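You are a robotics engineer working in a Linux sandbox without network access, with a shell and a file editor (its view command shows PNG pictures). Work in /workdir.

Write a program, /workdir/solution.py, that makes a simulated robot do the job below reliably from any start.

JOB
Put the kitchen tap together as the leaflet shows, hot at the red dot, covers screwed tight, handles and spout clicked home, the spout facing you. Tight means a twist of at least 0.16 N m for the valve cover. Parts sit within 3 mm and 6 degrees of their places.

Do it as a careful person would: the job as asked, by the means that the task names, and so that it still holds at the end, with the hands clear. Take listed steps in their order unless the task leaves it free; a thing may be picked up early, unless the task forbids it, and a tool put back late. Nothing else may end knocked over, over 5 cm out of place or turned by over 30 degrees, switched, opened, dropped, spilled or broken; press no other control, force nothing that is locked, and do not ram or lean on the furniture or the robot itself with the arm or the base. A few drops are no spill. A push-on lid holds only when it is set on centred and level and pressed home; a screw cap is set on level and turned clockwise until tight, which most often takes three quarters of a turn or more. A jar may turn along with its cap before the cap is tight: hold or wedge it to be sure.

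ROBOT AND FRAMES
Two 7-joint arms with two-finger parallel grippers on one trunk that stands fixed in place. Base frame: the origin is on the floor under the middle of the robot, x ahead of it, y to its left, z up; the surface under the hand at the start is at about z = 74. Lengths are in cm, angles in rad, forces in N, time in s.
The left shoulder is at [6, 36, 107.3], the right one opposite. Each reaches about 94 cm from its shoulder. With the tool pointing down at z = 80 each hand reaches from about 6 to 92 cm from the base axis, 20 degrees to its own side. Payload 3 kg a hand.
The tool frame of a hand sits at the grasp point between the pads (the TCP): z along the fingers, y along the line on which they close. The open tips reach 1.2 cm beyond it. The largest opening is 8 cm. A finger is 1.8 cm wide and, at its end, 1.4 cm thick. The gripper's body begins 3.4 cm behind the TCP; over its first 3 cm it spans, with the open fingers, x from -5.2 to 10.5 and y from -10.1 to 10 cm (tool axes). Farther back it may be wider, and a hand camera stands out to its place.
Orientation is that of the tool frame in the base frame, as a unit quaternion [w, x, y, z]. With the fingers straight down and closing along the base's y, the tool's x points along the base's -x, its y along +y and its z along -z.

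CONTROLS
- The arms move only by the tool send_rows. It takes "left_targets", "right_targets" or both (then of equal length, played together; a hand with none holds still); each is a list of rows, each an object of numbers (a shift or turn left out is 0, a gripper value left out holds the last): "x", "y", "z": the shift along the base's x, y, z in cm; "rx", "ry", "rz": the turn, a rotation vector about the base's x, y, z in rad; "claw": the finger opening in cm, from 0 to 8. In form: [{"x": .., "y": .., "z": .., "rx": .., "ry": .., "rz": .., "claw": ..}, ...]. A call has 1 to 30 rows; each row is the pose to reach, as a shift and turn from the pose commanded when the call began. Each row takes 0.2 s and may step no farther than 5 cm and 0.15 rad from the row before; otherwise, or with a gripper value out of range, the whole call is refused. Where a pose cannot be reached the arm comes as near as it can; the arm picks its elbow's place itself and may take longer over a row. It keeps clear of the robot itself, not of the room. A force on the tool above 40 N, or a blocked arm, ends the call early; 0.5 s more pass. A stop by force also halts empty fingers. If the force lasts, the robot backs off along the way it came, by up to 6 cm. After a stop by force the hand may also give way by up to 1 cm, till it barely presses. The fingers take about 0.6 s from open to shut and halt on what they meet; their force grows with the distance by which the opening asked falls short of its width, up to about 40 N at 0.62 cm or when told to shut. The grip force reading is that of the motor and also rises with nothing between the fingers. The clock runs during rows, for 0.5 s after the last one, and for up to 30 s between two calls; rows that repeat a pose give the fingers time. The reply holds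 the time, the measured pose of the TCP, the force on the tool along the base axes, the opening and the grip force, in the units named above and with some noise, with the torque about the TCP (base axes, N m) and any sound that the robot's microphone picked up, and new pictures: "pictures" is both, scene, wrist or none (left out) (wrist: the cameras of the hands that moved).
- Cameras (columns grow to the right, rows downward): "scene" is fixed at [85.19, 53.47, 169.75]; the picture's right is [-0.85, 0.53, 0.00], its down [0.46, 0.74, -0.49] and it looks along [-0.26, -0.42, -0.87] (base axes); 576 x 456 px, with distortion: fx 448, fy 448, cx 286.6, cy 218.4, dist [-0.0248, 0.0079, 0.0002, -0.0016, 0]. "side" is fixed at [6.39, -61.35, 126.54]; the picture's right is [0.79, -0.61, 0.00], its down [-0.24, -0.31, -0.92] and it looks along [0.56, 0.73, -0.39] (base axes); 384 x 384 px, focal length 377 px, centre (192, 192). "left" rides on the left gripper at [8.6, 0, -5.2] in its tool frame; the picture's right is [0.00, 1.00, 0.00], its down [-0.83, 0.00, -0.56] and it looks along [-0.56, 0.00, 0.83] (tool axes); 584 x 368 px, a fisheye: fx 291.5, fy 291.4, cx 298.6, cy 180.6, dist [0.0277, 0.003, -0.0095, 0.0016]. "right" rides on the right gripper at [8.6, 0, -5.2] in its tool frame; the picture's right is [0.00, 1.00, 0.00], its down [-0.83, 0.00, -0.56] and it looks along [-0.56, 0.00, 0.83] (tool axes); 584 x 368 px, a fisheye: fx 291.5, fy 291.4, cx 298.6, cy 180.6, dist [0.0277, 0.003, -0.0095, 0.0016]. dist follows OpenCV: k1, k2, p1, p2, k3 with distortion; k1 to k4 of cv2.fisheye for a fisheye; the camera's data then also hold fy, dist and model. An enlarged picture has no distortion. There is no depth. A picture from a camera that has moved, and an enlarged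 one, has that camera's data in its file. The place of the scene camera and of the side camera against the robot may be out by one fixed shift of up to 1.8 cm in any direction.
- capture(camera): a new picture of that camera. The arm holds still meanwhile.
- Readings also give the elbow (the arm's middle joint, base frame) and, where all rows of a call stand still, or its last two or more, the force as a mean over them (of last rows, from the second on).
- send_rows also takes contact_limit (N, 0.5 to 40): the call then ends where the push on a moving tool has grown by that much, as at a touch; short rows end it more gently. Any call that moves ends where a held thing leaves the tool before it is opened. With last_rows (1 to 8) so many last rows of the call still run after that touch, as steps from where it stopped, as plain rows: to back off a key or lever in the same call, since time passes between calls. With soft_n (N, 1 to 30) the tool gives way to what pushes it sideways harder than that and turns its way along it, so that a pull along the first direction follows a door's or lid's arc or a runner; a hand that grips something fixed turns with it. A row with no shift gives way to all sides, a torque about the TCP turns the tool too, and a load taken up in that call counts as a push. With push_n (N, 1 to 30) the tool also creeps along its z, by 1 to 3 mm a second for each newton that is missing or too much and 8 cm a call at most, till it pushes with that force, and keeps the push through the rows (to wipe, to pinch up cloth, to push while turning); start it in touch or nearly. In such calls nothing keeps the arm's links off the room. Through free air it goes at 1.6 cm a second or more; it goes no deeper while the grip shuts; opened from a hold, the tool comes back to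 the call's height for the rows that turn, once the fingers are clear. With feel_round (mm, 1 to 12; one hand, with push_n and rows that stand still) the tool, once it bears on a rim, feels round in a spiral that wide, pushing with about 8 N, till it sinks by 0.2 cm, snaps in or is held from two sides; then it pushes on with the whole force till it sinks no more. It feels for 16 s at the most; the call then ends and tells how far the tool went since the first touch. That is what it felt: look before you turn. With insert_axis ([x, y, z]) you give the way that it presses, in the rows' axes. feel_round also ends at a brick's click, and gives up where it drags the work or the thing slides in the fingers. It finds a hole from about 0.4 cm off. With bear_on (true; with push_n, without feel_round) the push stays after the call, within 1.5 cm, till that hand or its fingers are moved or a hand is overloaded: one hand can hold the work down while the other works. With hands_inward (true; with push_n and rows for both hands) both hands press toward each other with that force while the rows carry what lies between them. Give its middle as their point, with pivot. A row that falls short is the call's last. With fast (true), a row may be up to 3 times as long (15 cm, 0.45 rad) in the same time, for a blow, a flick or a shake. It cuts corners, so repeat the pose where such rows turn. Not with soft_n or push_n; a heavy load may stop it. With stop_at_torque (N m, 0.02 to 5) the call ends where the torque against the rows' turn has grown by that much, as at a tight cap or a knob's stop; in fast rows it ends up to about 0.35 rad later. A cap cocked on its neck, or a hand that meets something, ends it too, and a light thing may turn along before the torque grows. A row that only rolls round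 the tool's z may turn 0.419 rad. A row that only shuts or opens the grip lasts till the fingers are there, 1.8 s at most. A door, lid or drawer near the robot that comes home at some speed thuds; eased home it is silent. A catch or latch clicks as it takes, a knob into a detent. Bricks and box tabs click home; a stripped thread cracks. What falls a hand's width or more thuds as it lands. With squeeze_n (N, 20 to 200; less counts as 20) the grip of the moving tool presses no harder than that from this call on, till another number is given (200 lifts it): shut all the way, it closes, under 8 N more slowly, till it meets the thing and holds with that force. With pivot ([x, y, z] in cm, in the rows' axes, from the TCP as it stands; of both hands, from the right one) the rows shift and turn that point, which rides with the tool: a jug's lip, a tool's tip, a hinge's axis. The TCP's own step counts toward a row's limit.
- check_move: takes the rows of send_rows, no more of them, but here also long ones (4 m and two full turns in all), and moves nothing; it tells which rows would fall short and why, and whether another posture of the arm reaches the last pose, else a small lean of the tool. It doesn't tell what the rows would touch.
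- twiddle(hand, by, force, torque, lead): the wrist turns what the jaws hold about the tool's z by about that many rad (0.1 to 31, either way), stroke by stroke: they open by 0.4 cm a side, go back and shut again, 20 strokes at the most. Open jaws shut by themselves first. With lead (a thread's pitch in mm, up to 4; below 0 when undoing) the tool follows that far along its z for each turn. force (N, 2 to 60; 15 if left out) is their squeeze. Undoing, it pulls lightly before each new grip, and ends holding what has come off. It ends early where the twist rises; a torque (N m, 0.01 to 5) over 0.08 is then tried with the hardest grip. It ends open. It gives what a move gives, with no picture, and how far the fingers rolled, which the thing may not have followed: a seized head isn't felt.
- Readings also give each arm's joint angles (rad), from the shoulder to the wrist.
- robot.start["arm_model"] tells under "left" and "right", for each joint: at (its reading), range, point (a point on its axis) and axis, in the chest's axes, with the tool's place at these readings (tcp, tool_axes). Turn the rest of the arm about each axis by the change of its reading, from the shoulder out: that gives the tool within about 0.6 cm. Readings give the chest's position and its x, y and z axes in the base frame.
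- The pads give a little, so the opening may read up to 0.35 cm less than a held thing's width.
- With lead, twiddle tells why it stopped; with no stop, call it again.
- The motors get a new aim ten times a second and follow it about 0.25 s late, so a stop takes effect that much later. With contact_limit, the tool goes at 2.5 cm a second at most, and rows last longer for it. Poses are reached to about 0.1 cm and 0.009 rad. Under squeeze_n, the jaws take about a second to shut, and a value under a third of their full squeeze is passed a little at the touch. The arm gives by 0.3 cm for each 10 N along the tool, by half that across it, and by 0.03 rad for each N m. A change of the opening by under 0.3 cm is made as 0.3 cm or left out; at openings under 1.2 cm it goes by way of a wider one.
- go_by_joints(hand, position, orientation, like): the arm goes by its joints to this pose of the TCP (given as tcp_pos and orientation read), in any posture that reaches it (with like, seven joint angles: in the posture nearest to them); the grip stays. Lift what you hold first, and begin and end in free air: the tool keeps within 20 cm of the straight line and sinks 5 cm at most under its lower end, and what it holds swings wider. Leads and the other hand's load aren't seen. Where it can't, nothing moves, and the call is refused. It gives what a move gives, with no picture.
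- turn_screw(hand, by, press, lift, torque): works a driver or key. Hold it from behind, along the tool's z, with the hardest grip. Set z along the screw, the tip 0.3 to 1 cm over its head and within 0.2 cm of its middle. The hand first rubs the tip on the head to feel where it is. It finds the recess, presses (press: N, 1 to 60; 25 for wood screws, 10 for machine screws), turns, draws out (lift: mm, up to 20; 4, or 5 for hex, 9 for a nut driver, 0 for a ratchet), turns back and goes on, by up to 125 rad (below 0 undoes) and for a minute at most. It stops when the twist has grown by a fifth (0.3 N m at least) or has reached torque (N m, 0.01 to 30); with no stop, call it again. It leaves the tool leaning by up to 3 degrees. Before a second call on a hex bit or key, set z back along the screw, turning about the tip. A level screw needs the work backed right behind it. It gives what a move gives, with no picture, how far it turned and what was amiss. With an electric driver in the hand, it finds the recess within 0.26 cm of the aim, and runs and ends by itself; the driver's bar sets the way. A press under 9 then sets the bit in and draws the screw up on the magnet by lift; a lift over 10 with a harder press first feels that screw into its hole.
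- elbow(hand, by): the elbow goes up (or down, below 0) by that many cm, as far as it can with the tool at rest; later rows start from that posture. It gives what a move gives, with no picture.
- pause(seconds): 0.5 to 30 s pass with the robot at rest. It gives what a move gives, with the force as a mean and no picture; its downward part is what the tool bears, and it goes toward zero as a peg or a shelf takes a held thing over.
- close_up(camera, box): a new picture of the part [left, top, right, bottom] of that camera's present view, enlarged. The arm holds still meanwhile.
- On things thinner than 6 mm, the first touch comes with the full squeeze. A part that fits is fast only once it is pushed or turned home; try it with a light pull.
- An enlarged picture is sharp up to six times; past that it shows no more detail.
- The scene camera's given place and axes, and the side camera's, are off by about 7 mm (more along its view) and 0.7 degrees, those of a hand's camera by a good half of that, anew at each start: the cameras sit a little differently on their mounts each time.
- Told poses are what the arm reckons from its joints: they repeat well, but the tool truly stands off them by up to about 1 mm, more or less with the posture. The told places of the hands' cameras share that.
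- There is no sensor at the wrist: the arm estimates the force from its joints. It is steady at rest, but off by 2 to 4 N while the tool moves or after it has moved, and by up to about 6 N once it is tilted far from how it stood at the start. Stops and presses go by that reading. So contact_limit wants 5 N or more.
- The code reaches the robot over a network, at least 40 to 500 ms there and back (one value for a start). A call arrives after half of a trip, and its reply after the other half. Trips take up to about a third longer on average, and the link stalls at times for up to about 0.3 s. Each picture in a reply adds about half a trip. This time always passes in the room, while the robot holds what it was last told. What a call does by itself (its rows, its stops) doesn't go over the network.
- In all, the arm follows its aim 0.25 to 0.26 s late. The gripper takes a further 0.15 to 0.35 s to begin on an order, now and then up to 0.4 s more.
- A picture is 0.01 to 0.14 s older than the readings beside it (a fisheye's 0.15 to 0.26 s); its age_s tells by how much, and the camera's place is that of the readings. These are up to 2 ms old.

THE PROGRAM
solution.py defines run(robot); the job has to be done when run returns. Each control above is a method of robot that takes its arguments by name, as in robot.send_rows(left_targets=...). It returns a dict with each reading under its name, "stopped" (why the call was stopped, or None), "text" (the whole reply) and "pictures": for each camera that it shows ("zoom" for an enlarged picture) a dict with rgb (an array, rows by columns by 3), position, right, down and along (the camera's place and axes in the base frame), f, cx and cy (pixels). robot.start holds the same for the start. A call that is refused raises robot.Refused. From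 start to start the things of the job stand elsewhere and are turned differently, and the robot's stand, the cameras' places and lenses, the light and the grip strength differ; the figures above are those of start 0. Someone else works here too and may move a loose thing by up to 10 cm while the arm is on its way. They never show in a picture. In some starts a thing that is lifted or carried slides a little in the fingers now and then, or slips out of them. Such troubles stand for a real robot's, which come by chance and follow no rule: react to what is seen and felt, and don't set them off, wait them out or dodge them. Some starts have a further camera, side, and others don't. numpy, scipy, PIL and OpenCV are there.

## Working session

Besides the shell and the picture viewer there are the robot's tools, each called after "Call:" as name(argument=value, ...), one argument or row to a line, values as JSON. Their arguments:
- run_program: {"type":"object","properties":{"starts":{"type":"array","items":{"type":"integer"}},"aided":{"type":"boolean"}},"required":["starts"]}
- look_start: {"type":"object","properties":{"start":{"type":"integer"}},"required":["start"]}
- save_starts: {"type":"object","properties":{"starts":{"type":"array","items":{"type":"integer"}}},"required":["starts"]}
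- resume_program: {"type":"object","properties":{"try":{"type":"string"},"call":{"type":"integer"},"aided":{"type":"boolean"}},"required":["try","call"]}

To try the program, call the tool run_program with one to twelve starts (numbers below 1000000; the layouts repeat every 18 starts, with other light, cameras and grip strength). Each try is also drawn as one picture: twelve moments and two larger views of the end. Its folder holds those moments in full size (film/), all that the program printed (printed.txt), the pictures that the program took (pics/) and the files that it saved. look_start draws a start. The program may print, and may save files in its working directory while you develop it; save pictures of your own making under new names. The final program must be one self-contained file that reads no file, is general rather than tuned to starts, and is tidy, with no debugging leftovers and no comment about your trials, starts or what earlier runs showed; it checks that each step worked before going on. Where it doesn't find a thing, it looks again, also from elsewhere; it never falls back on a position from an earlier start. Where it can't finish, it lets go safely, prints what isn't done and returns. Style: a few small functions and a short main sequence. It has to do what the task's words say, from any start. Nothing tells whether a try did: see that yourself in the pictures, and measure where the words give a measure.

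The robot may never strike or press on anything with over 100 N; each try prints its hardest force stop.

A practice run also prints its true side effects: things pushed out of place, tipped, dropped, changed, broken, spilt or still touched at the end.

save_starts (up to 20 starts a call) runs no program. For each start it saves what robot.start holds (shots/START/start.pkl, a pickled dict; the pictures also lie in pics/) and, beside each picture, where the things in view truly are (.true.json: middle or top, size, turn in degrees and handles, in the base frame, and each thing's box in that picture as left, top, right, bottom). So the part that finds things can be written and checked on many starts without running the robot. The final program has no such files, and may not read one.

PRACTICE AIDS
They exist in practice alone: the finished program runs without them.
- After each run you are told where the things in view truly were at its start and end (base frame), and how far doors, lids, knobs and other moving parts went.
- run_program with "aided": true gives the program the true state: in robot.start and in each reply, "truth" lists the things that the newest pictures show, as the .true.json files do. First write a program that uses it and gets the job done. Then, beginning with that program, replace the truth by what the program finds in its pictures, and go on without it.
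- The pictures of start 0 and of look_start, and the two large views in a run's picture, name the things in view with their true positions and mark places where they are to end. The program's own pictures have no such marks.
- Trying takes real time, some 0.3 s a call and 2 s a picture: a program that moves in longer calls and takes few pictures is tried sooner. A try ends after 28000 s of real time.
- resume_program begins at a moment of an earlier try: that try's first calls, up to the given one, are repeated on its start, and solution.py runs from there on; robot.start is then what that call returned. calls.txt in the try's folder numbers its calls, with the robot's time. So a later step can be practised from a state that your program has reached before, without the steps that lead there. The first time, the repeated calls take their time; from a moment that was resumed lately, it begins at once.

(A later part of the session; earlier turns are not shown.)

View /workdir/runs/031_start58/film.png

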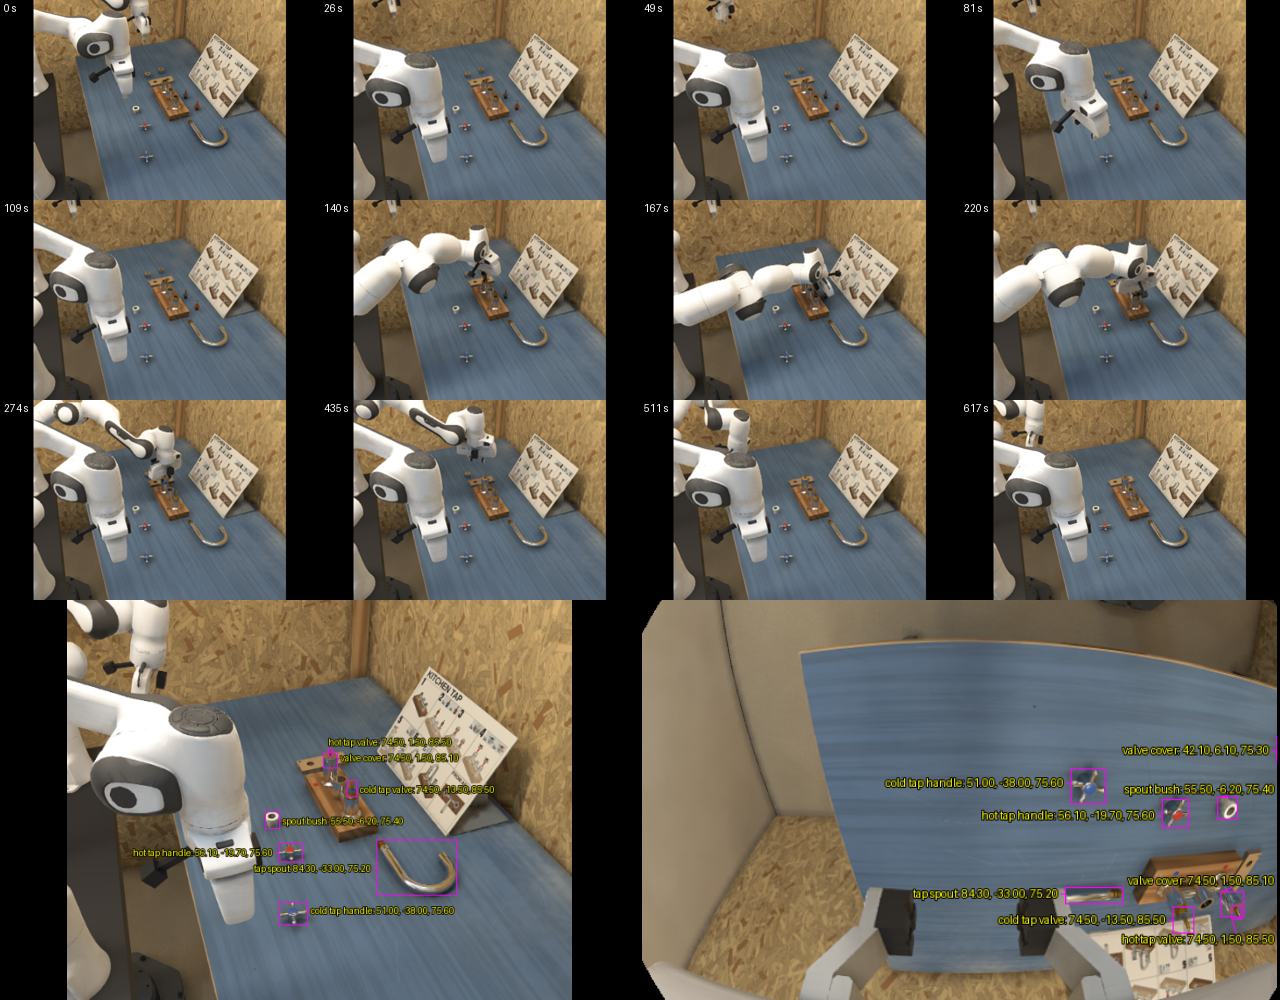

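```bash
cd /workdir; ls; ls dev dev/src; wc -l dev/src/*.py; ls runs | tail -30
```

```text
dev
pics
runs
shots
solution.py
start0
dev:
a.png
b.png
build.py
c.png
cal0.npy
cal0b.npy
dbg.py
e1.py
ed.py
fit0.py
handle.png
kin.py
lg.py
lib0.py
m1.py
m2.py
m3.py
m4.py
m5.py
m_drop.py
m_fall.py
m_resume.py
m_settle.py
m_skew.py
m_survey.py
m_turn.py
mont.py
ok.py
pk.py
src
src_bak_018
src_bak_029
t1.py
t10.py
t11.py
t12.py
t13.py
t14.py
t15.py
t16.py
t17.py
t18.py
t19.py
t2.py
t20.py
t21.py
t3.py
t4.py
t5.py
t6.py
t7.py
t8.py
t9.py
tools.py
v.py
valve.png

dev/src:
10_geometry.py
20_parts.py
30_vision.py
40_arm.py
50_bench.py
60_plan.py
70_steps.py
  191 dev/src/10_geometry.py
  123 dev/src/20_parts.py
  237 dev/src/30_vision.py
  163 dev/src/40_arm.py
  240 dev/src/50_bench.py
  198 dev/src/60_plan.py
  363 dev/src/70_steps.py
 1515 total
024_start34
025_start34
026_start41
026_start42
026_start43
026_start44
026_start45
026_start46
026_start47
026_start48
026_start49
026_start50
026_start51
026_start52
027_start51
028_start51
029_start51
030_start51
031_start53
031_start54
031_start55
031_start56
031_start57
031_start58
031_start59
031_start60
031_start61
031_start62
031_start63
031_start64
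```

```bash
cd /workdir/dev; cat src/10_geometry.py src/20_parts.py
```

```text
"""Assemble the kitchen tap: valves, covers, handles, bush and spout, in the leaflet's order.

Lengths are in cm. A pose is a 4 x 4 matrix. A part's frame has its origin at the foot and z along its axis;
the tap's frame lies on the table under the middle socket, with x pointing away from the robot.
"""
from copy import copy
from dataclasses import dataclass
from functools import cached_property
from itertools import product

import cv2
import numpy as np
from scipy.optimize import least_squares
from scipy.spatial.transform import Rotation

TABLE = 74.0
X, Y, Z = np.eye(3)


class Trouble(Exception):
    """A step did not work, but may do so at another try."""


class Missing(Exception):
    """A thing that the job needs is nowhere to be seen."""


# ---------------------------------------------------------------- poses

def pose(at=(0, 0, 0), turn=(0, 0, 0)):
    T = np.eye(4)
    T[:3, :3], T[:3, 3] = cv2.Rodrigues(np.array(turn, float))[0], at
    return T


def spin(angle):
    return pose(turn=angle * Z)


def raised(T, height):
    return pose(height * Z) @ T


def apply(T, points):
    return np.asarray(points, float) @ T[:3, :3].T + T[:3, 3]


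def inv(T):
    return np.linalg.inv(T)


def rotvec(T):
    return Rotation.from_matrix(T[:3, :3]).as_rotvec()


def norm(v):
    return np.sqrt(np.einsum("...i,...i", v, v))


def cross(u, v):
    return u[[1, 2, 0]] * v[[2, 0, 1]] - u[[2, 0, 1]] * v[[1, 2, 0]]


def unit(v):
    return v / np.maximum(norm(v), 1e-9)[..., None]


def angle(u, v):
    return np.arccos(np.clip(u @ v, -1, 1))


def bearing(v):
    return np.arctan2(v[1], v[0])


def wrap(a):
    return (a + np.pi) % (2 * np.pi) - np.pi


def turns(n):
    return np.arange(n) * 2 * np.pi / n


def distance_to_segment(points, a, b):
    along = np.clip((points - a) @ (b - a) / ((b - a) @ (b - a)), 0, 1)
    return norm(points - a - np.outer(along, b - a))


# ---------------------------------------------------------------- shapes

@dataclass
class Rod:
    """A cylinder from a to b, wider at b by flare. rims names the ends that show; sides, whether its flanks do."""
    a: np.ndarray
    b: np.ndarray
    r: float
    bore: float = 0.0
    flare: float = 0.0
    rims: str = "ab"
    sides: bool = True

    @property
    def ends(self):
        return {"a": (self.a, self.r), "b": (self.b, self.r + self.flare)}

    def ring(self, centre, r, step=0.2):
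        axis = unit(self.b - self.a)
        u = unit(cross(axis, X if abs(axis[0]) < 0.9 else Y))
        t = turns(max(8, int(2 * np.pi * r / step)))[:, None]
        out = np.cos(t) * u + np.sin(t) * cross(axis, u)
        return centre + r * out, np.cross(axis, out)

    def surface(self):
        shares = np.linspace(0, 1, int(norm(self.b - self.a)) + 2)
        return np.vstack([self.ring(self.a + s * (self.b - self.a), self.r + s * self.flare, 0.7)[0] for s in shares])

    def hides(self, points, eye):
        """Which of the points lie in or behind this rod."""
        length = norm(self.b - self.a)
        axis, p, d = (self.b - self.a) / length, points - self.a, unit(eye - points)
        pz, dz = p @ axis, d @ axis + 1e-9
        p, d = p - np.outer(pz, axis), d - np.outer(dz, axis)
        dd = (d * d).sum(1) + 1e-9
        middle = -(p * d).sum(1) / dd
        core = self.r + min(self.flare, 0) - 0.03
        half = np.sqrt(np.maximum(middle ** 2 - ((p * p).sum(1) - core ** 2) / dd, 0))
        ends = np.sort([(0.02 - pz) / dz, (length - 0.02 - pz) / dz], axis=0)
        return np.maximum(np.maximum(middle - half, ends[0]), 0) < np.minimum(middle + half, ends[1])


def upright(r, z0, z1, x=0.0, y=0.0, **looks):
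    return Rod(np.array([x, y, z0]), np.array([x, y, z1]), r, **looks)


def line(a, b, step=0.2):
    """Points and tangents from a to b."""
    n = max(1, round(norm(b - a) / step))
    return a + np.outer((np.arange(n) + 0.5) / n, b - a), np.tile(unit(b - a), (n, 1))


def polygon(corners):
    corners = np.array(corners, float)
    return list(zip(corners, np.roll(corners, 1, axis=0)))


def rectangle(x, y, z=0.0):
    return polygon([(-x, -y, z), (x, -y, z), (x, y, z), (-x, y, z)])


def block(low, high, step=1.0):
    """Points on the faces of a box."""
    grid = np.array(list(product(*(np.linspace(a, b, int((b - a) / step) + 2) for a, b in zip(low, high)))))
    return grid[np.any((grid == low) | (grid == high), axis=1)]


class Shape:
    """A rigid thing made of rods and convex blocks, with further straight edges."""

    def __init__(self, rods=(), edges=(), blocks=()):
        self.rods = list(rods)
        self.pieces = [rod.surface() for rod in rods] + list(blocks)
        self.cloud = np.vstack(self.pieces)
        self.middle = (self.cloud.min(0) + self.cloud.max(0)) / 2
        self.radius = norm(self.cloud - self.middle).max()
        self.creases = [line(a, b) for a, b in edges]
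        for rod in rods:
            for centre, radius in map(rod.ends.get, rod.rims):
                self.creases += [rod.ring(centre, r) for r in (radius, rod.bore) if r]

    def behind(self, rods):
        """The same thing, partly hidden by further rods."""
        shape = copy(self)
        shape.rods = self.rods + rods
        return shape

    def outline(self, T, eye):
        """Points and tangents, in the thing's frame, of the edges that an eye sees with the thing at T."""
        eye, pieces = apply(inv(T), eye), list(self.creases)
        for rod in self.rods:
            axis = unit(rod.b - rod.a)
            across = cross(axis, eye - rod.a)
            ratio = rod.r / max(norm(across), 1e-6)
            if rod.sides and ratio < 0.3:
                side, near = unit(across), cross(unit(across), axis)
                for shift in (ratio * near + sign * np.sqrt(1 - ratio ** 2) * side for sign in (1, -1)):
                    pieces.append(line(*(centre + radius * shift for centre, radius in rod.ends.values())))
        points, tangents = (np.vstack(column) for column in zip(*pieces))
        seen = ~np.any([rod.hides(points, eye) for rod in self.rods], axis=0)
        return points[seen], tangents[seen]


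# ---------------------------------------------------------------- the things on the table

POST_Y, DOT_X, BOARD_TOP = 7.5, -4.1, 3.8
PLAIN = dict(rims="", sides=False)


def post(y):
    return [upright(1.9, 4.6, 9.8, y=y, rims="b", sides=False), upright(1.36, 9.8, 10.6, y=y, bore=1.03, rims="b")]


def tap_shape():
    rods = SOCKET.rods + [Rod(6.3 * Z - POST_Y * Y, 6.3 * Z + POST_Y * Y, 1.2, **PLAIN)]
    for y in (POST_Y, -POST_Y):
        dot = upright(0.7, BOARD_TOP - 0.1, BOARD_TOP, DOT_X, y, rims="b", sides=False)
        rods += post(y) + [dot, upright(2.6, BOARD_TOP, 4.6, y=y, **PLAIN)]
    return Shape(rods, rectangle(5.5, 13, BOARD_TOP), [block((-5.5, -13, 0), (5.5, 13, BOARD_TOP))])


def valve_shape(body):
    rods = [upright(1.1, 2.1, 3.0, **PLAIN), upright(0.95, 3.0, 3.13, rims="b", sides=False),
            upright(0.39, 3.13, 4.0, rims=""), *STEM.rods]
    lower, upper = ([apply(spin(a), [1.3, 0, z]) for a in turns(6)] for z in (2.1, 3.0))
    if body:
        rods += [upright(0.85, 0, 0.14, rims="a", sides=False), upright(0.98, 0.14, 2.1, rims="")]
    return Shape(rods, polygon(lower) + polygon(upper) + list(zip(lower, upper)))


def handle_shape():
    rods = [upright(1.1, 0, 1.7, bore=0.46, rims="a"), upright(1.1, 1.7, 2.84, rims="b", sides=False),
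            upright(0.92, 2.84, 3.2, rims="a", sides=False)]
    for out in (X, Y, -X, -Y):
        root, neck, knob, tip = (2.25 * Z + r * out for r in (1.1, 1.94, 2.49, 2.9))
        rods += [Rod(root, neck, 0.36, rims=""), Rod(neck, knob, 0.36, flare=0.16, rims=""),
                 Rod(knob, tip, 0.52, flare=-0.22, rims="b")]
    return Shape(rods)


def spout_shape():
    bend = [np.array([6 * np.cos(a) - 6, 0, 13 + 6 * np.sin(a)]) for a in np.linspace(0, np.pi, 11)]
    rods = SPIGOT.rods + [upright(1.1, 4, 13, rims=""), upright(1.1, 11.9, 13, x=-12, rims=""),
                          upright(1.25, 10.4, 11.9, x=-12)]
    return Shape(rods + [Rod(a, b, 1.1, rims="") for a, b in zip(bend, bend[1:])])


POST = Shape(post(0))
STEM = Shape([upright(0.39, 4.0, 5.86, rims=""), upright(0.39, 5.86, 6.1, flare=-0.13, rims="b")])
SOCKET = Shape([upright(2.0, 4.6, 9.8, bore=1.4, rims="b", sides=False)])
SPIGOT = Shape([upright(1.0, 0.25, 2.8, rims="a"), upright(0.8, 0, 0.25, rims="a", sides=False), upright(1.25, 2.8, 4)])
VALVE_HEAD = valve_shape(body=False)
FLANGE = Shape([upright(1.7, 2, 2.9, bore=1.06, rims="b")])
TAP = tap_shape()
RACK = Shape(blocks=[block((-7.6, -2.9, 0), (7.6, 2.9, 1.3))])
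PAGE = pose((6.75, 0, 13.25), -1.1 * Y)
LEAFLET = Shape(blocks=[np.vstack([apply(PAGE, block((-14.9, -21, -0.1), (14.9, 21, 0), 1.4)),
                                   block((18, -21, 0), (19.3, 21, 10), 3)])])


@dataclass(eq=False)
class Kind:
    """A kind of part, how it is held, and how it sits in the tap."""
    name: str
    shape: Shape
    alike: int            # in how many turns about its axis it looks the same
    grip: float           # height over its foot at which the pads bear on it
    lead: float           # how far that place lies ahead of the tool's centre
    width: float          # opening of the jaws on it
    seat: float           # height of its foot over the table when it is home
    depth: float          # how far it sinks from the first possible touch until it is home
    rests: tuple          # tilts and rolls in which it may rest on the table
    jaws: float = 0.0     # direction in which the jaws close on it
    spares: tuple = ()    # further heights, leads and widths at which it can be held
    marks: tuple = ()     # radii and heights of rings on which it is red or blue
    clicks: bool = False  # whether it clicks home, turned a set way
    clarity: float = 0.9  # how much of its outline shows in a picture

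    def on_table(self, tilt, roll):
        """Poses in which it touches the table with a tilt and a roll, turned every way."""
        T = pose(turn=tilt * X) @ spin(roll)
        T = raised(T, TABLE - apply(T, self.shape.cloud)[:, 2].min())
        return [spin(a) @ T for a in turns(24)[:24 // self.alike if np.sin(tilt) < 0.1 else 24]]


STANDING, HEAD_DOWN = (0, 0), (np.pi, 0)
ON_ONE_SPOKE = (0.84, np.pi / 12), (0.84, -np.pi / 12)
VALVE = Kind("valve", valve_shape(body=True), alike=6, grip=2.6, lead=0.9, width=2.2, seat=8.47, depth=2.13,
             rests=(STANDING, (1.49, np.pi / 6)), spares=((5.2, 0.5, 0.8),), marks=((0.7, 3.13), (0.99, 1.0)))
COVER = Kind("cover", Shape([upright(1.9, 0, 1.3, bore=1.45, rims="a"), upright(1.9, 1.3, 2.6, bore=0.51, rims="b")]),
             alike=24, grip=1.7, lead=0.3, width=3.75, seat=9.8, depth=4.3, rests=(STANDING, (np.pi / 2, 0), HEAD_DOWN))
HANDLE = Kind("handle", handle_shape(), alike=4, grip=2.25, lead=0.15, width=2.7, seat=13.0, depth=1.5, clicks=True,
              rests=(STANDING, (1.065, np.pi / 4), HEAD_DOWN, *ON_ONE_SPOKE), jaws=np.pi / 4,
              spares=((0.65, 0.3, 2.2),), marks=((0.6, 3.2),), clarity=0.6)
BUSH = Kind("bush", Shape([upright(1.35, 0, 2, bore=1.06, rims="a"), upright(1.7, 2, 2.9, bore=1.06)]), alike=24,
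            grip=2.45, lead=0.65, width=3.3, seat=7.8, depth=2.0, rests=(STANDING, (1.4, 0), HEAD_DOWN),
            spares=((0.8, 0.3, 2.7),))
SPOUT = Kind("spout", spout_shape(), alike=1, grip=12.4, lead=0.0, width=2.2, seat=7.82, depth=2.8, clicks=True,
             rests=((np.pi / 2, 0), (np.pi / 2, np.pi)), clarity=0.5)
STEPS = [(VALVE, "hot"), (VALVE, "cold"), (COVER, "hot"), (COVER, "cold"), (HANDLE, "hot"), (HANDLE, "cold"),
         (BUSH, "middle"), (SPOUT, "middle")]


@dataclass(eq=False)
class Part:
    kind: Kind
    pose: np.ndarray
    colour: str = ""
    fast: bool = False

    @property
    def middle(self):
        return apply(self.pose, self.kind.shape.middle)

    @property
    def cloud(self):
        return apply(self.pose, self.kind.shape.cloud)

    @property
    def tilt(self):
        return angle(self.pose[:3, 2], Z)

    def overlaps(self, other):
        return norm(self.cloud[:, None] - other.cloud).min() < 0.6 and norm(self.cloud - other.middle).min() < 1.5
```

```bash
cd /workdir/dev; cat src/30_vision.py
```

```text
# ---------------------------------------------------------------- pictures

FINGER_ROW = 245  # below this row a hand's camera sees its own fingers


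class Picture:
    """A picture with its lens and the camera's pose (x right, y down, z along)."""

    def __init__(self, data, mount=np.eye(4)):
        self.rgb, self.fisheye = data["rgb"], data.get("model") == "fisheye"
        self.focal = np.array([data["f"], data.get("fy", data["f"])])
        self.centre, self.dist = np.array([data["cx"], data["cy"]]), data.get("dist")
        self.told = pose(data["position"])
        self.told[:3, :3] = np.column_stack([data["right"], data["down"], data["along"]])
        self.pose = self.told @ mount
        self.smooth = cv2.GaussianBlur(self.rgb.astype(np.float32), (0, 0), 1.0)
        self.fields = {}

    @property
    def eye(self):
        return self.pose[:3, 3]

    def bend(self, off_axis):
        return 1 + sum(k * off_axis ** (2 * i + 2) for i, k in enumerate(self.dist))

    def project(self, points):
        p = (points - self.eye) @ self.pose[:3, :3]
        if not self.fisheye:
            return self.centre + self.focal * p[..., :2] / np.maximum(p[..., 2:], 1.0)
        off_axis = np.minimum(np.arctan2(norm(p[..., :2]), p[..., 2]), 1.5)[..., None]
        return self.centre + self.focal * unit(p[..., :2]) * off_axis * self.bend(off_axis)

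    def meet(self, pixel, point, normal=Z):
        """Where the ray through a pixel meets a plane."""
        q = (np.asarray(pixel, float) - self.centre) / self.focal
        if self.fisheye:
            off_axis = bent = norm(q)[..., None]
            for _ in range(6):
                off_axis = bent / self.bend(off_axis)
            q = unit(q) * np.tan(np.minimum(off_axis, 1.5))
        ray = np.concatenate([q, np.ones_like(q[..., :1])], axis=-1) @ self.pose[:3, :3].T
        return self.eye + ray * ((point - self.eye) @ normal / (ray @ normal))[..., None]

    def scale(self, point):
        """Pixels per cm at a point."""
        return self.focal[0] / max(norm(point - self.eye) if self.fisheye else (point - self.eye) @ self.pose[:3, 2], 1)

    def shows(self, pixels, border=2):
        return np.all((pixels > border) & (pixels < np.array(self.rgb.shape[1::-1]) - border), axis=-1)

    def colours(self, pixels):
        pixels = pixels.reshape(-1, *pixels.shape[-2:]).astype(np.float32)
        return cv2.remap(self.smooth, pixels, None, cv2.INTER_LINEAR, borderMode=cv2.BORDER_REPLICATE)

    @cached_property
    def tint(self):
        """How blue rather than red each pixel is, whatever its brightness."""
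        return np.log((self.smooth[..., 2] + 12) / (self.smooth[..., 0] + 12))

    def ground(self):
        """The point of the table's plane that each pixel looks at."""
        return self.meet(np.dstack(np.indices(self.tint.shape)[::-1]), TABLE * Z)

    def things(self, table_tint):
        """Mask of the pixels that differ from the bare table round them."""
        bare = (np.abs(self.tint - table_tint) < 0.2).astype(np.float32)
        total, weight = (cv2.blur(cv2.blur(a, (41, 41)), (41, 41)) for a in (self.tint * bare, bare))
        return np.abs(self.tint - (total + 0.01 * table_tint) / (weight + 0.01)) > 0.14

    def mask(self, shape, T, margin=0.0):
        """Mask of the pixels that a thing covers, grown by a margin."""
        mask, width = np.zeros(self.tint.shape, np.uint8), round(2 * margin * self.scale(apply(T, shape.middle)))
        for piece in shape.pieces:
            hull = cv2.convexHull(np.round(self.project(apply(T, piece))).astype(np.int32))
            cv2.fillConvexPoly(mask, hull, 1)
            cv2.polylines(mask, [hull], True, 1, max(1, width))
        return mask > 0

    def trace(self, T, points, tangents):
        """Pixels and unit normals of an outline."""
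        pixels = self.project(apply(T, points))
        along = unit(self.project(apply(T, points + 0.01 * tangents)) - pixels)
        return pixels, along[:, ::-1] * [1, -1]

    def edge_field(self, shrink):
        """Edge directions (doubled angles, of length about 1) in the picture shrunk by a factor."""
        if shrink not in self.fields:
            small = cv2.GaussianBlur(self.rgb.astype(np.float32), (0, 0), 0.7 * shrink)[::shrink, ::shrink]
            gy, gx = np.gradient(small, axis=(0, 1))
            energy = (gx * gx + gy * gy).sum(2)
            doubled = np.dstack([(gx * gx - gy * gy).sum(2), 2 * (gx * gy).sum(2)])
            usual = 0.6 * energy + 0.4 * cv2.GaussianBlur(energy, (0, 0), 2.0) + 6 * np.median(energy) + 4
            self.fields[shrink] = np.pad(doubled / usual[..., None], ((1, 1), (1, 1), (0, 0)))
        return self.fields[shrink]

    def nearest_edges(self, pixels, normals, reach):
        """The clearest edge within reach pixels along each normal, and whether there is one."""
        steps = np.arange(-reach - 1, reach + 1.1, 0.5)
        profile = self.colours(pixels[:, None] + normals[:, None] * steps[:, None])
        slope, steps = norm(profile[:, 2:] - profile[:, :-2]), steps[1:-1]
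        best = np.argmax((slope * (1 - 0.7 * (steps / (reach + 1)) ** 2))[:, 1:-1], axis=1) + 1
        before, peak, after = (slope[np.arange(len(best)), best + k] for k in (-1, 0, 1))
        between = np.clip(0.5 * (before - after) / np.minimum(before - 2 * peak + after, -1e-6), -1, 1)
        return pixels + normals * (steps[best] + 0.5 * between)[:, None], self.shows(pixels, reach) & (peak > 3)


# ---------------------------------------------------------------- fitting shapes to pictures

def agreement(picture, shape, T, cell, reach=0.0):
    """How well a thing's outline lies on edges (up to about 1), at its best shift within reach, and that shift."""
    scale = picture.scale(apply(T, shape.middle))
    shrink = max(1, round(scale * cell))
    edges, steps = picture.edge_field(shrink), int(np.ceil(reach * scale / shrink))
    pixels, normals = picture.trace(T, *shape.outline(T, picture.eye))
    doubled = np.column_stack([normals[:, 0] ** 2 - normals[:, 1] ** 2, 2 * normals[:, 0] * normals[:, 1]])
    cells = np.round(pixels / shrink).astype(int)[:, :, None] + np.arange(-steps, steps + 1) + 1
    columns, rows = np.clip(cells[:, 0], 0, edges.shape[1] - 1), np.clip(cells[:, 1], 0, edges.shape[0] - 1)
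    scores = np.einsum("nijk,nk->ij", edges[rows[:, :, None], columns[:, None, :]], doubled) / len(pixels)
    return scores.max(), (np.array(np.unravel_index(scores.argmax(), scores.shape))[::-1] - steps) * shrink


def search(picture, shape, guesses, reach, normal=Z, cell=0.08):
    """The guesses, each shifted by up to reach in a plane to where it suits the picture, best first."""
    found = []
    for T in guesses:
        middle = apply(T, shape.middle)
        score, shift = agreement(picture, shape, T, cell, reach)
        found.append((score, pose(picture.meet(picture.project(middle) + shift, middle, normal) - middle) @ T))
    return [T for _, T in sorted(found, key=lambda item: -item[0])]


def refine(pictures, shape, T, spread, axes=np.eye(4), reaches=(0.16, 0.08, 0.04, 0.03)):
    """Score and pose near T at which the outline lies on edges. spread: three shifts and three turns along axes."""
    pivot = axes.copy()
    pivot[:3, 3] = apply(T, shape.middle)
    rest, spread, x = inv(pivot) @ T, np.array(spread, float), np.zeros(6)

    def moved(x):
        return pivot @ pose(*(x * spread).reshape(2, 3)) @ rest

    def misses(x):
        rows = np.concatenate([((picture.project(apply(moved(x), points)) - edges) * normals).sum(1)
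                               for picture, points, edges, normals in targets])
        return np.r_[np.sign(rows) * np.sqrt(np.log1p(rows ** 2)), x]

    for reach in reaches:
        targets = []
        for picture in pictures:
            points, tangents = shape.outline(T, picture.eye)
            pixels, normals = picture.trace(T, points, tangents)
            width = max(2, round(reach * picture.scale(pivot[:3, 3])))
            edges, valid = picture.nearest_edges(pixels, normals, width)
            targets.append((picture, points[valid], edges[valid], normals[valid] / (0.3 * width)))
        x = least_squares(misses, x, max_nfev=8).x
        T = moved(x)
    return float(np.mean([agreement(picture, shape, T, 0.035)[0] for picture in pictures])), T


def place_outline(views, frame, size, poses):
    """Score and pose on the table at which a rectangle has things inside it and bare table round it."""
    def scores(poses, gap):
        inner, outer = (apply(frame, np.vstack([line(a, b, 2.5)[0] for a, b in rectangle(*(np.array(size) + g))]))
                        for g in (-gap, gap))
        total = 0
        for points, sign in ((inner, 1), (outer[outer[:, 2] < 8], -1)):
            points = np.einsum("pij,nj->pni", poses[:, :3, :3], points) + poses[:, None, :3, 3]
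            seen = things = 0
            for picture, mask in views:
                pixels = picture.project(points)
                valid = picture.shows(pixels) & (pixels[..., 1] < FINGER_ROW)
                columns, rows = np.moveaxis(np.round(pixels).astype(int) * valid[..., None], -1, 0)
                seen, things = seen + valid, things + mask[rows, columns] * valid
            total = total + sign * ((things + 0.05) / (seen + 0.1)).mean(1)
        return total

    best = poses[scores(poses, 1.6).argmax()]
    for step in (0.6, 0.2):
        poses = np.array([best @ pose((i * step, j * step, 0), 0.05 * k * step * Z)
                          for i, j, k in product(range(-4, 5), repeat=3)])
        best = poses[(scores(poses, 1.2) + scores(poses, 0.7) + scores(poses, 0.3)).argmax()]
    return scores(best[None], 1.6)[0], best


def overlap(picture, things, shape, T):
    """How well a thing at T accounts for the pixels that are not table (0 to 1)."""
    inside, near = picture.mask(shape, T, 0.1), picture.mask(shape, T, 0.9)
    covered = (things & inside).sum()
    return covered / max((things & near).sum(), 1) * min(1, covered / (0.45 * max(inside.sum(), 1)))


def colour_of(picture, kind, T):
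    """Whether a part is hot (red) or cold (blue), if that shows."""
    if not kind.marks:
        return ""
    points = np.array([apply(spin(a), [r, 0, z]) for r, z in kind.marks for a in turns(24)])
    hidden = np.any([rod.hides(points, apply(inv(T), picture.eye)) for rod in kind.shape.rods], axis=0)
    red, green, blue = picture.colours(picture.project(apply(T, points)))[0].T + 12
    hot, cold = (~hidden & (red > 1.6 * green)).sum(), (~hidden & (blue > 1.1 * red)).sum()
    return "" if max(hot, cold) < 6 else "hot" if hot > cold else "cold"


def by_knurl(picture, T):
    """The pose of a cover seen from the side, its foot being the end that the knurl lies nearer to."""
    facing = bearing(apply(inv(T), picture.eye))
    arcs = [[apply(spin(facing + a), [1.9, 0, z]) for a in np.linspace(-0.7, 0.7, 60)] for z in (0.6, 2.0)]
    foot, top = np.median(norm(np.diff(picture.colours(picture.project(apply(T, arcs))), n=2, axis=1)), axis=1)
    return T @ pose(2 * COVER.shape.middle, np.pi * X) if top > 2.5 * foot else T


ON_TABLE = (0.3, 0.3, 0, 0, 0, 0.1)


def settle(picture, things, kind, T, reach):
    """Score (about 1 if it is there) and pose of a part that rests on the table within reach of T."""
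    middle, cell = pose(apply(T, kind.shape.middle)), max(0.08, 0.02 * kind.shape.radius)
    guesses = [middle @ spin(a) @ inv(middle) @ T for a in np.linspace(-0.16, 0.16, 9)]
    T = search(picture, kind.shape, guesses, reach, cell=cell)[0]
    score, T = refine([picture], kind.shape, T, ON_TABLE, reaches=(2 * cell, cell, 0.04, 0.03))
    if kind is COVER and abs(T[2, 2]) < 0.5:
        T = by_knurl(picture, T)
    return score * overlap(picture, things, kind.shape, T) / kind.clarity, T


def recognise(picture, things, pixel, kinds, reach):
    """Score and part, of the given kinds, that suit the picture best near a pixel."""
    found = []
    for kind, rest in ((kind, rest) for kind in kinds for rest in kind.rests):
        guesses, coarse = [], max(0.12, 0.035 * kind.shape.radius)
        for T in kind.on_table(*rest):
            middle = apply(T, kind.shape.middle)
            guesses.append(pose(picture.meet(pixel, middle) - middle) @ T)
        for T in search(picture, kind.shape, guesses, reach, cell=coarse)[:2]:
            score, T = settle(picture, things, kind, T, 3 * coarse)
            found.append((score, Part(kind, T, colour_of(picture, kind, T))))
    return max(found, key=lambda item: item[0])
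```

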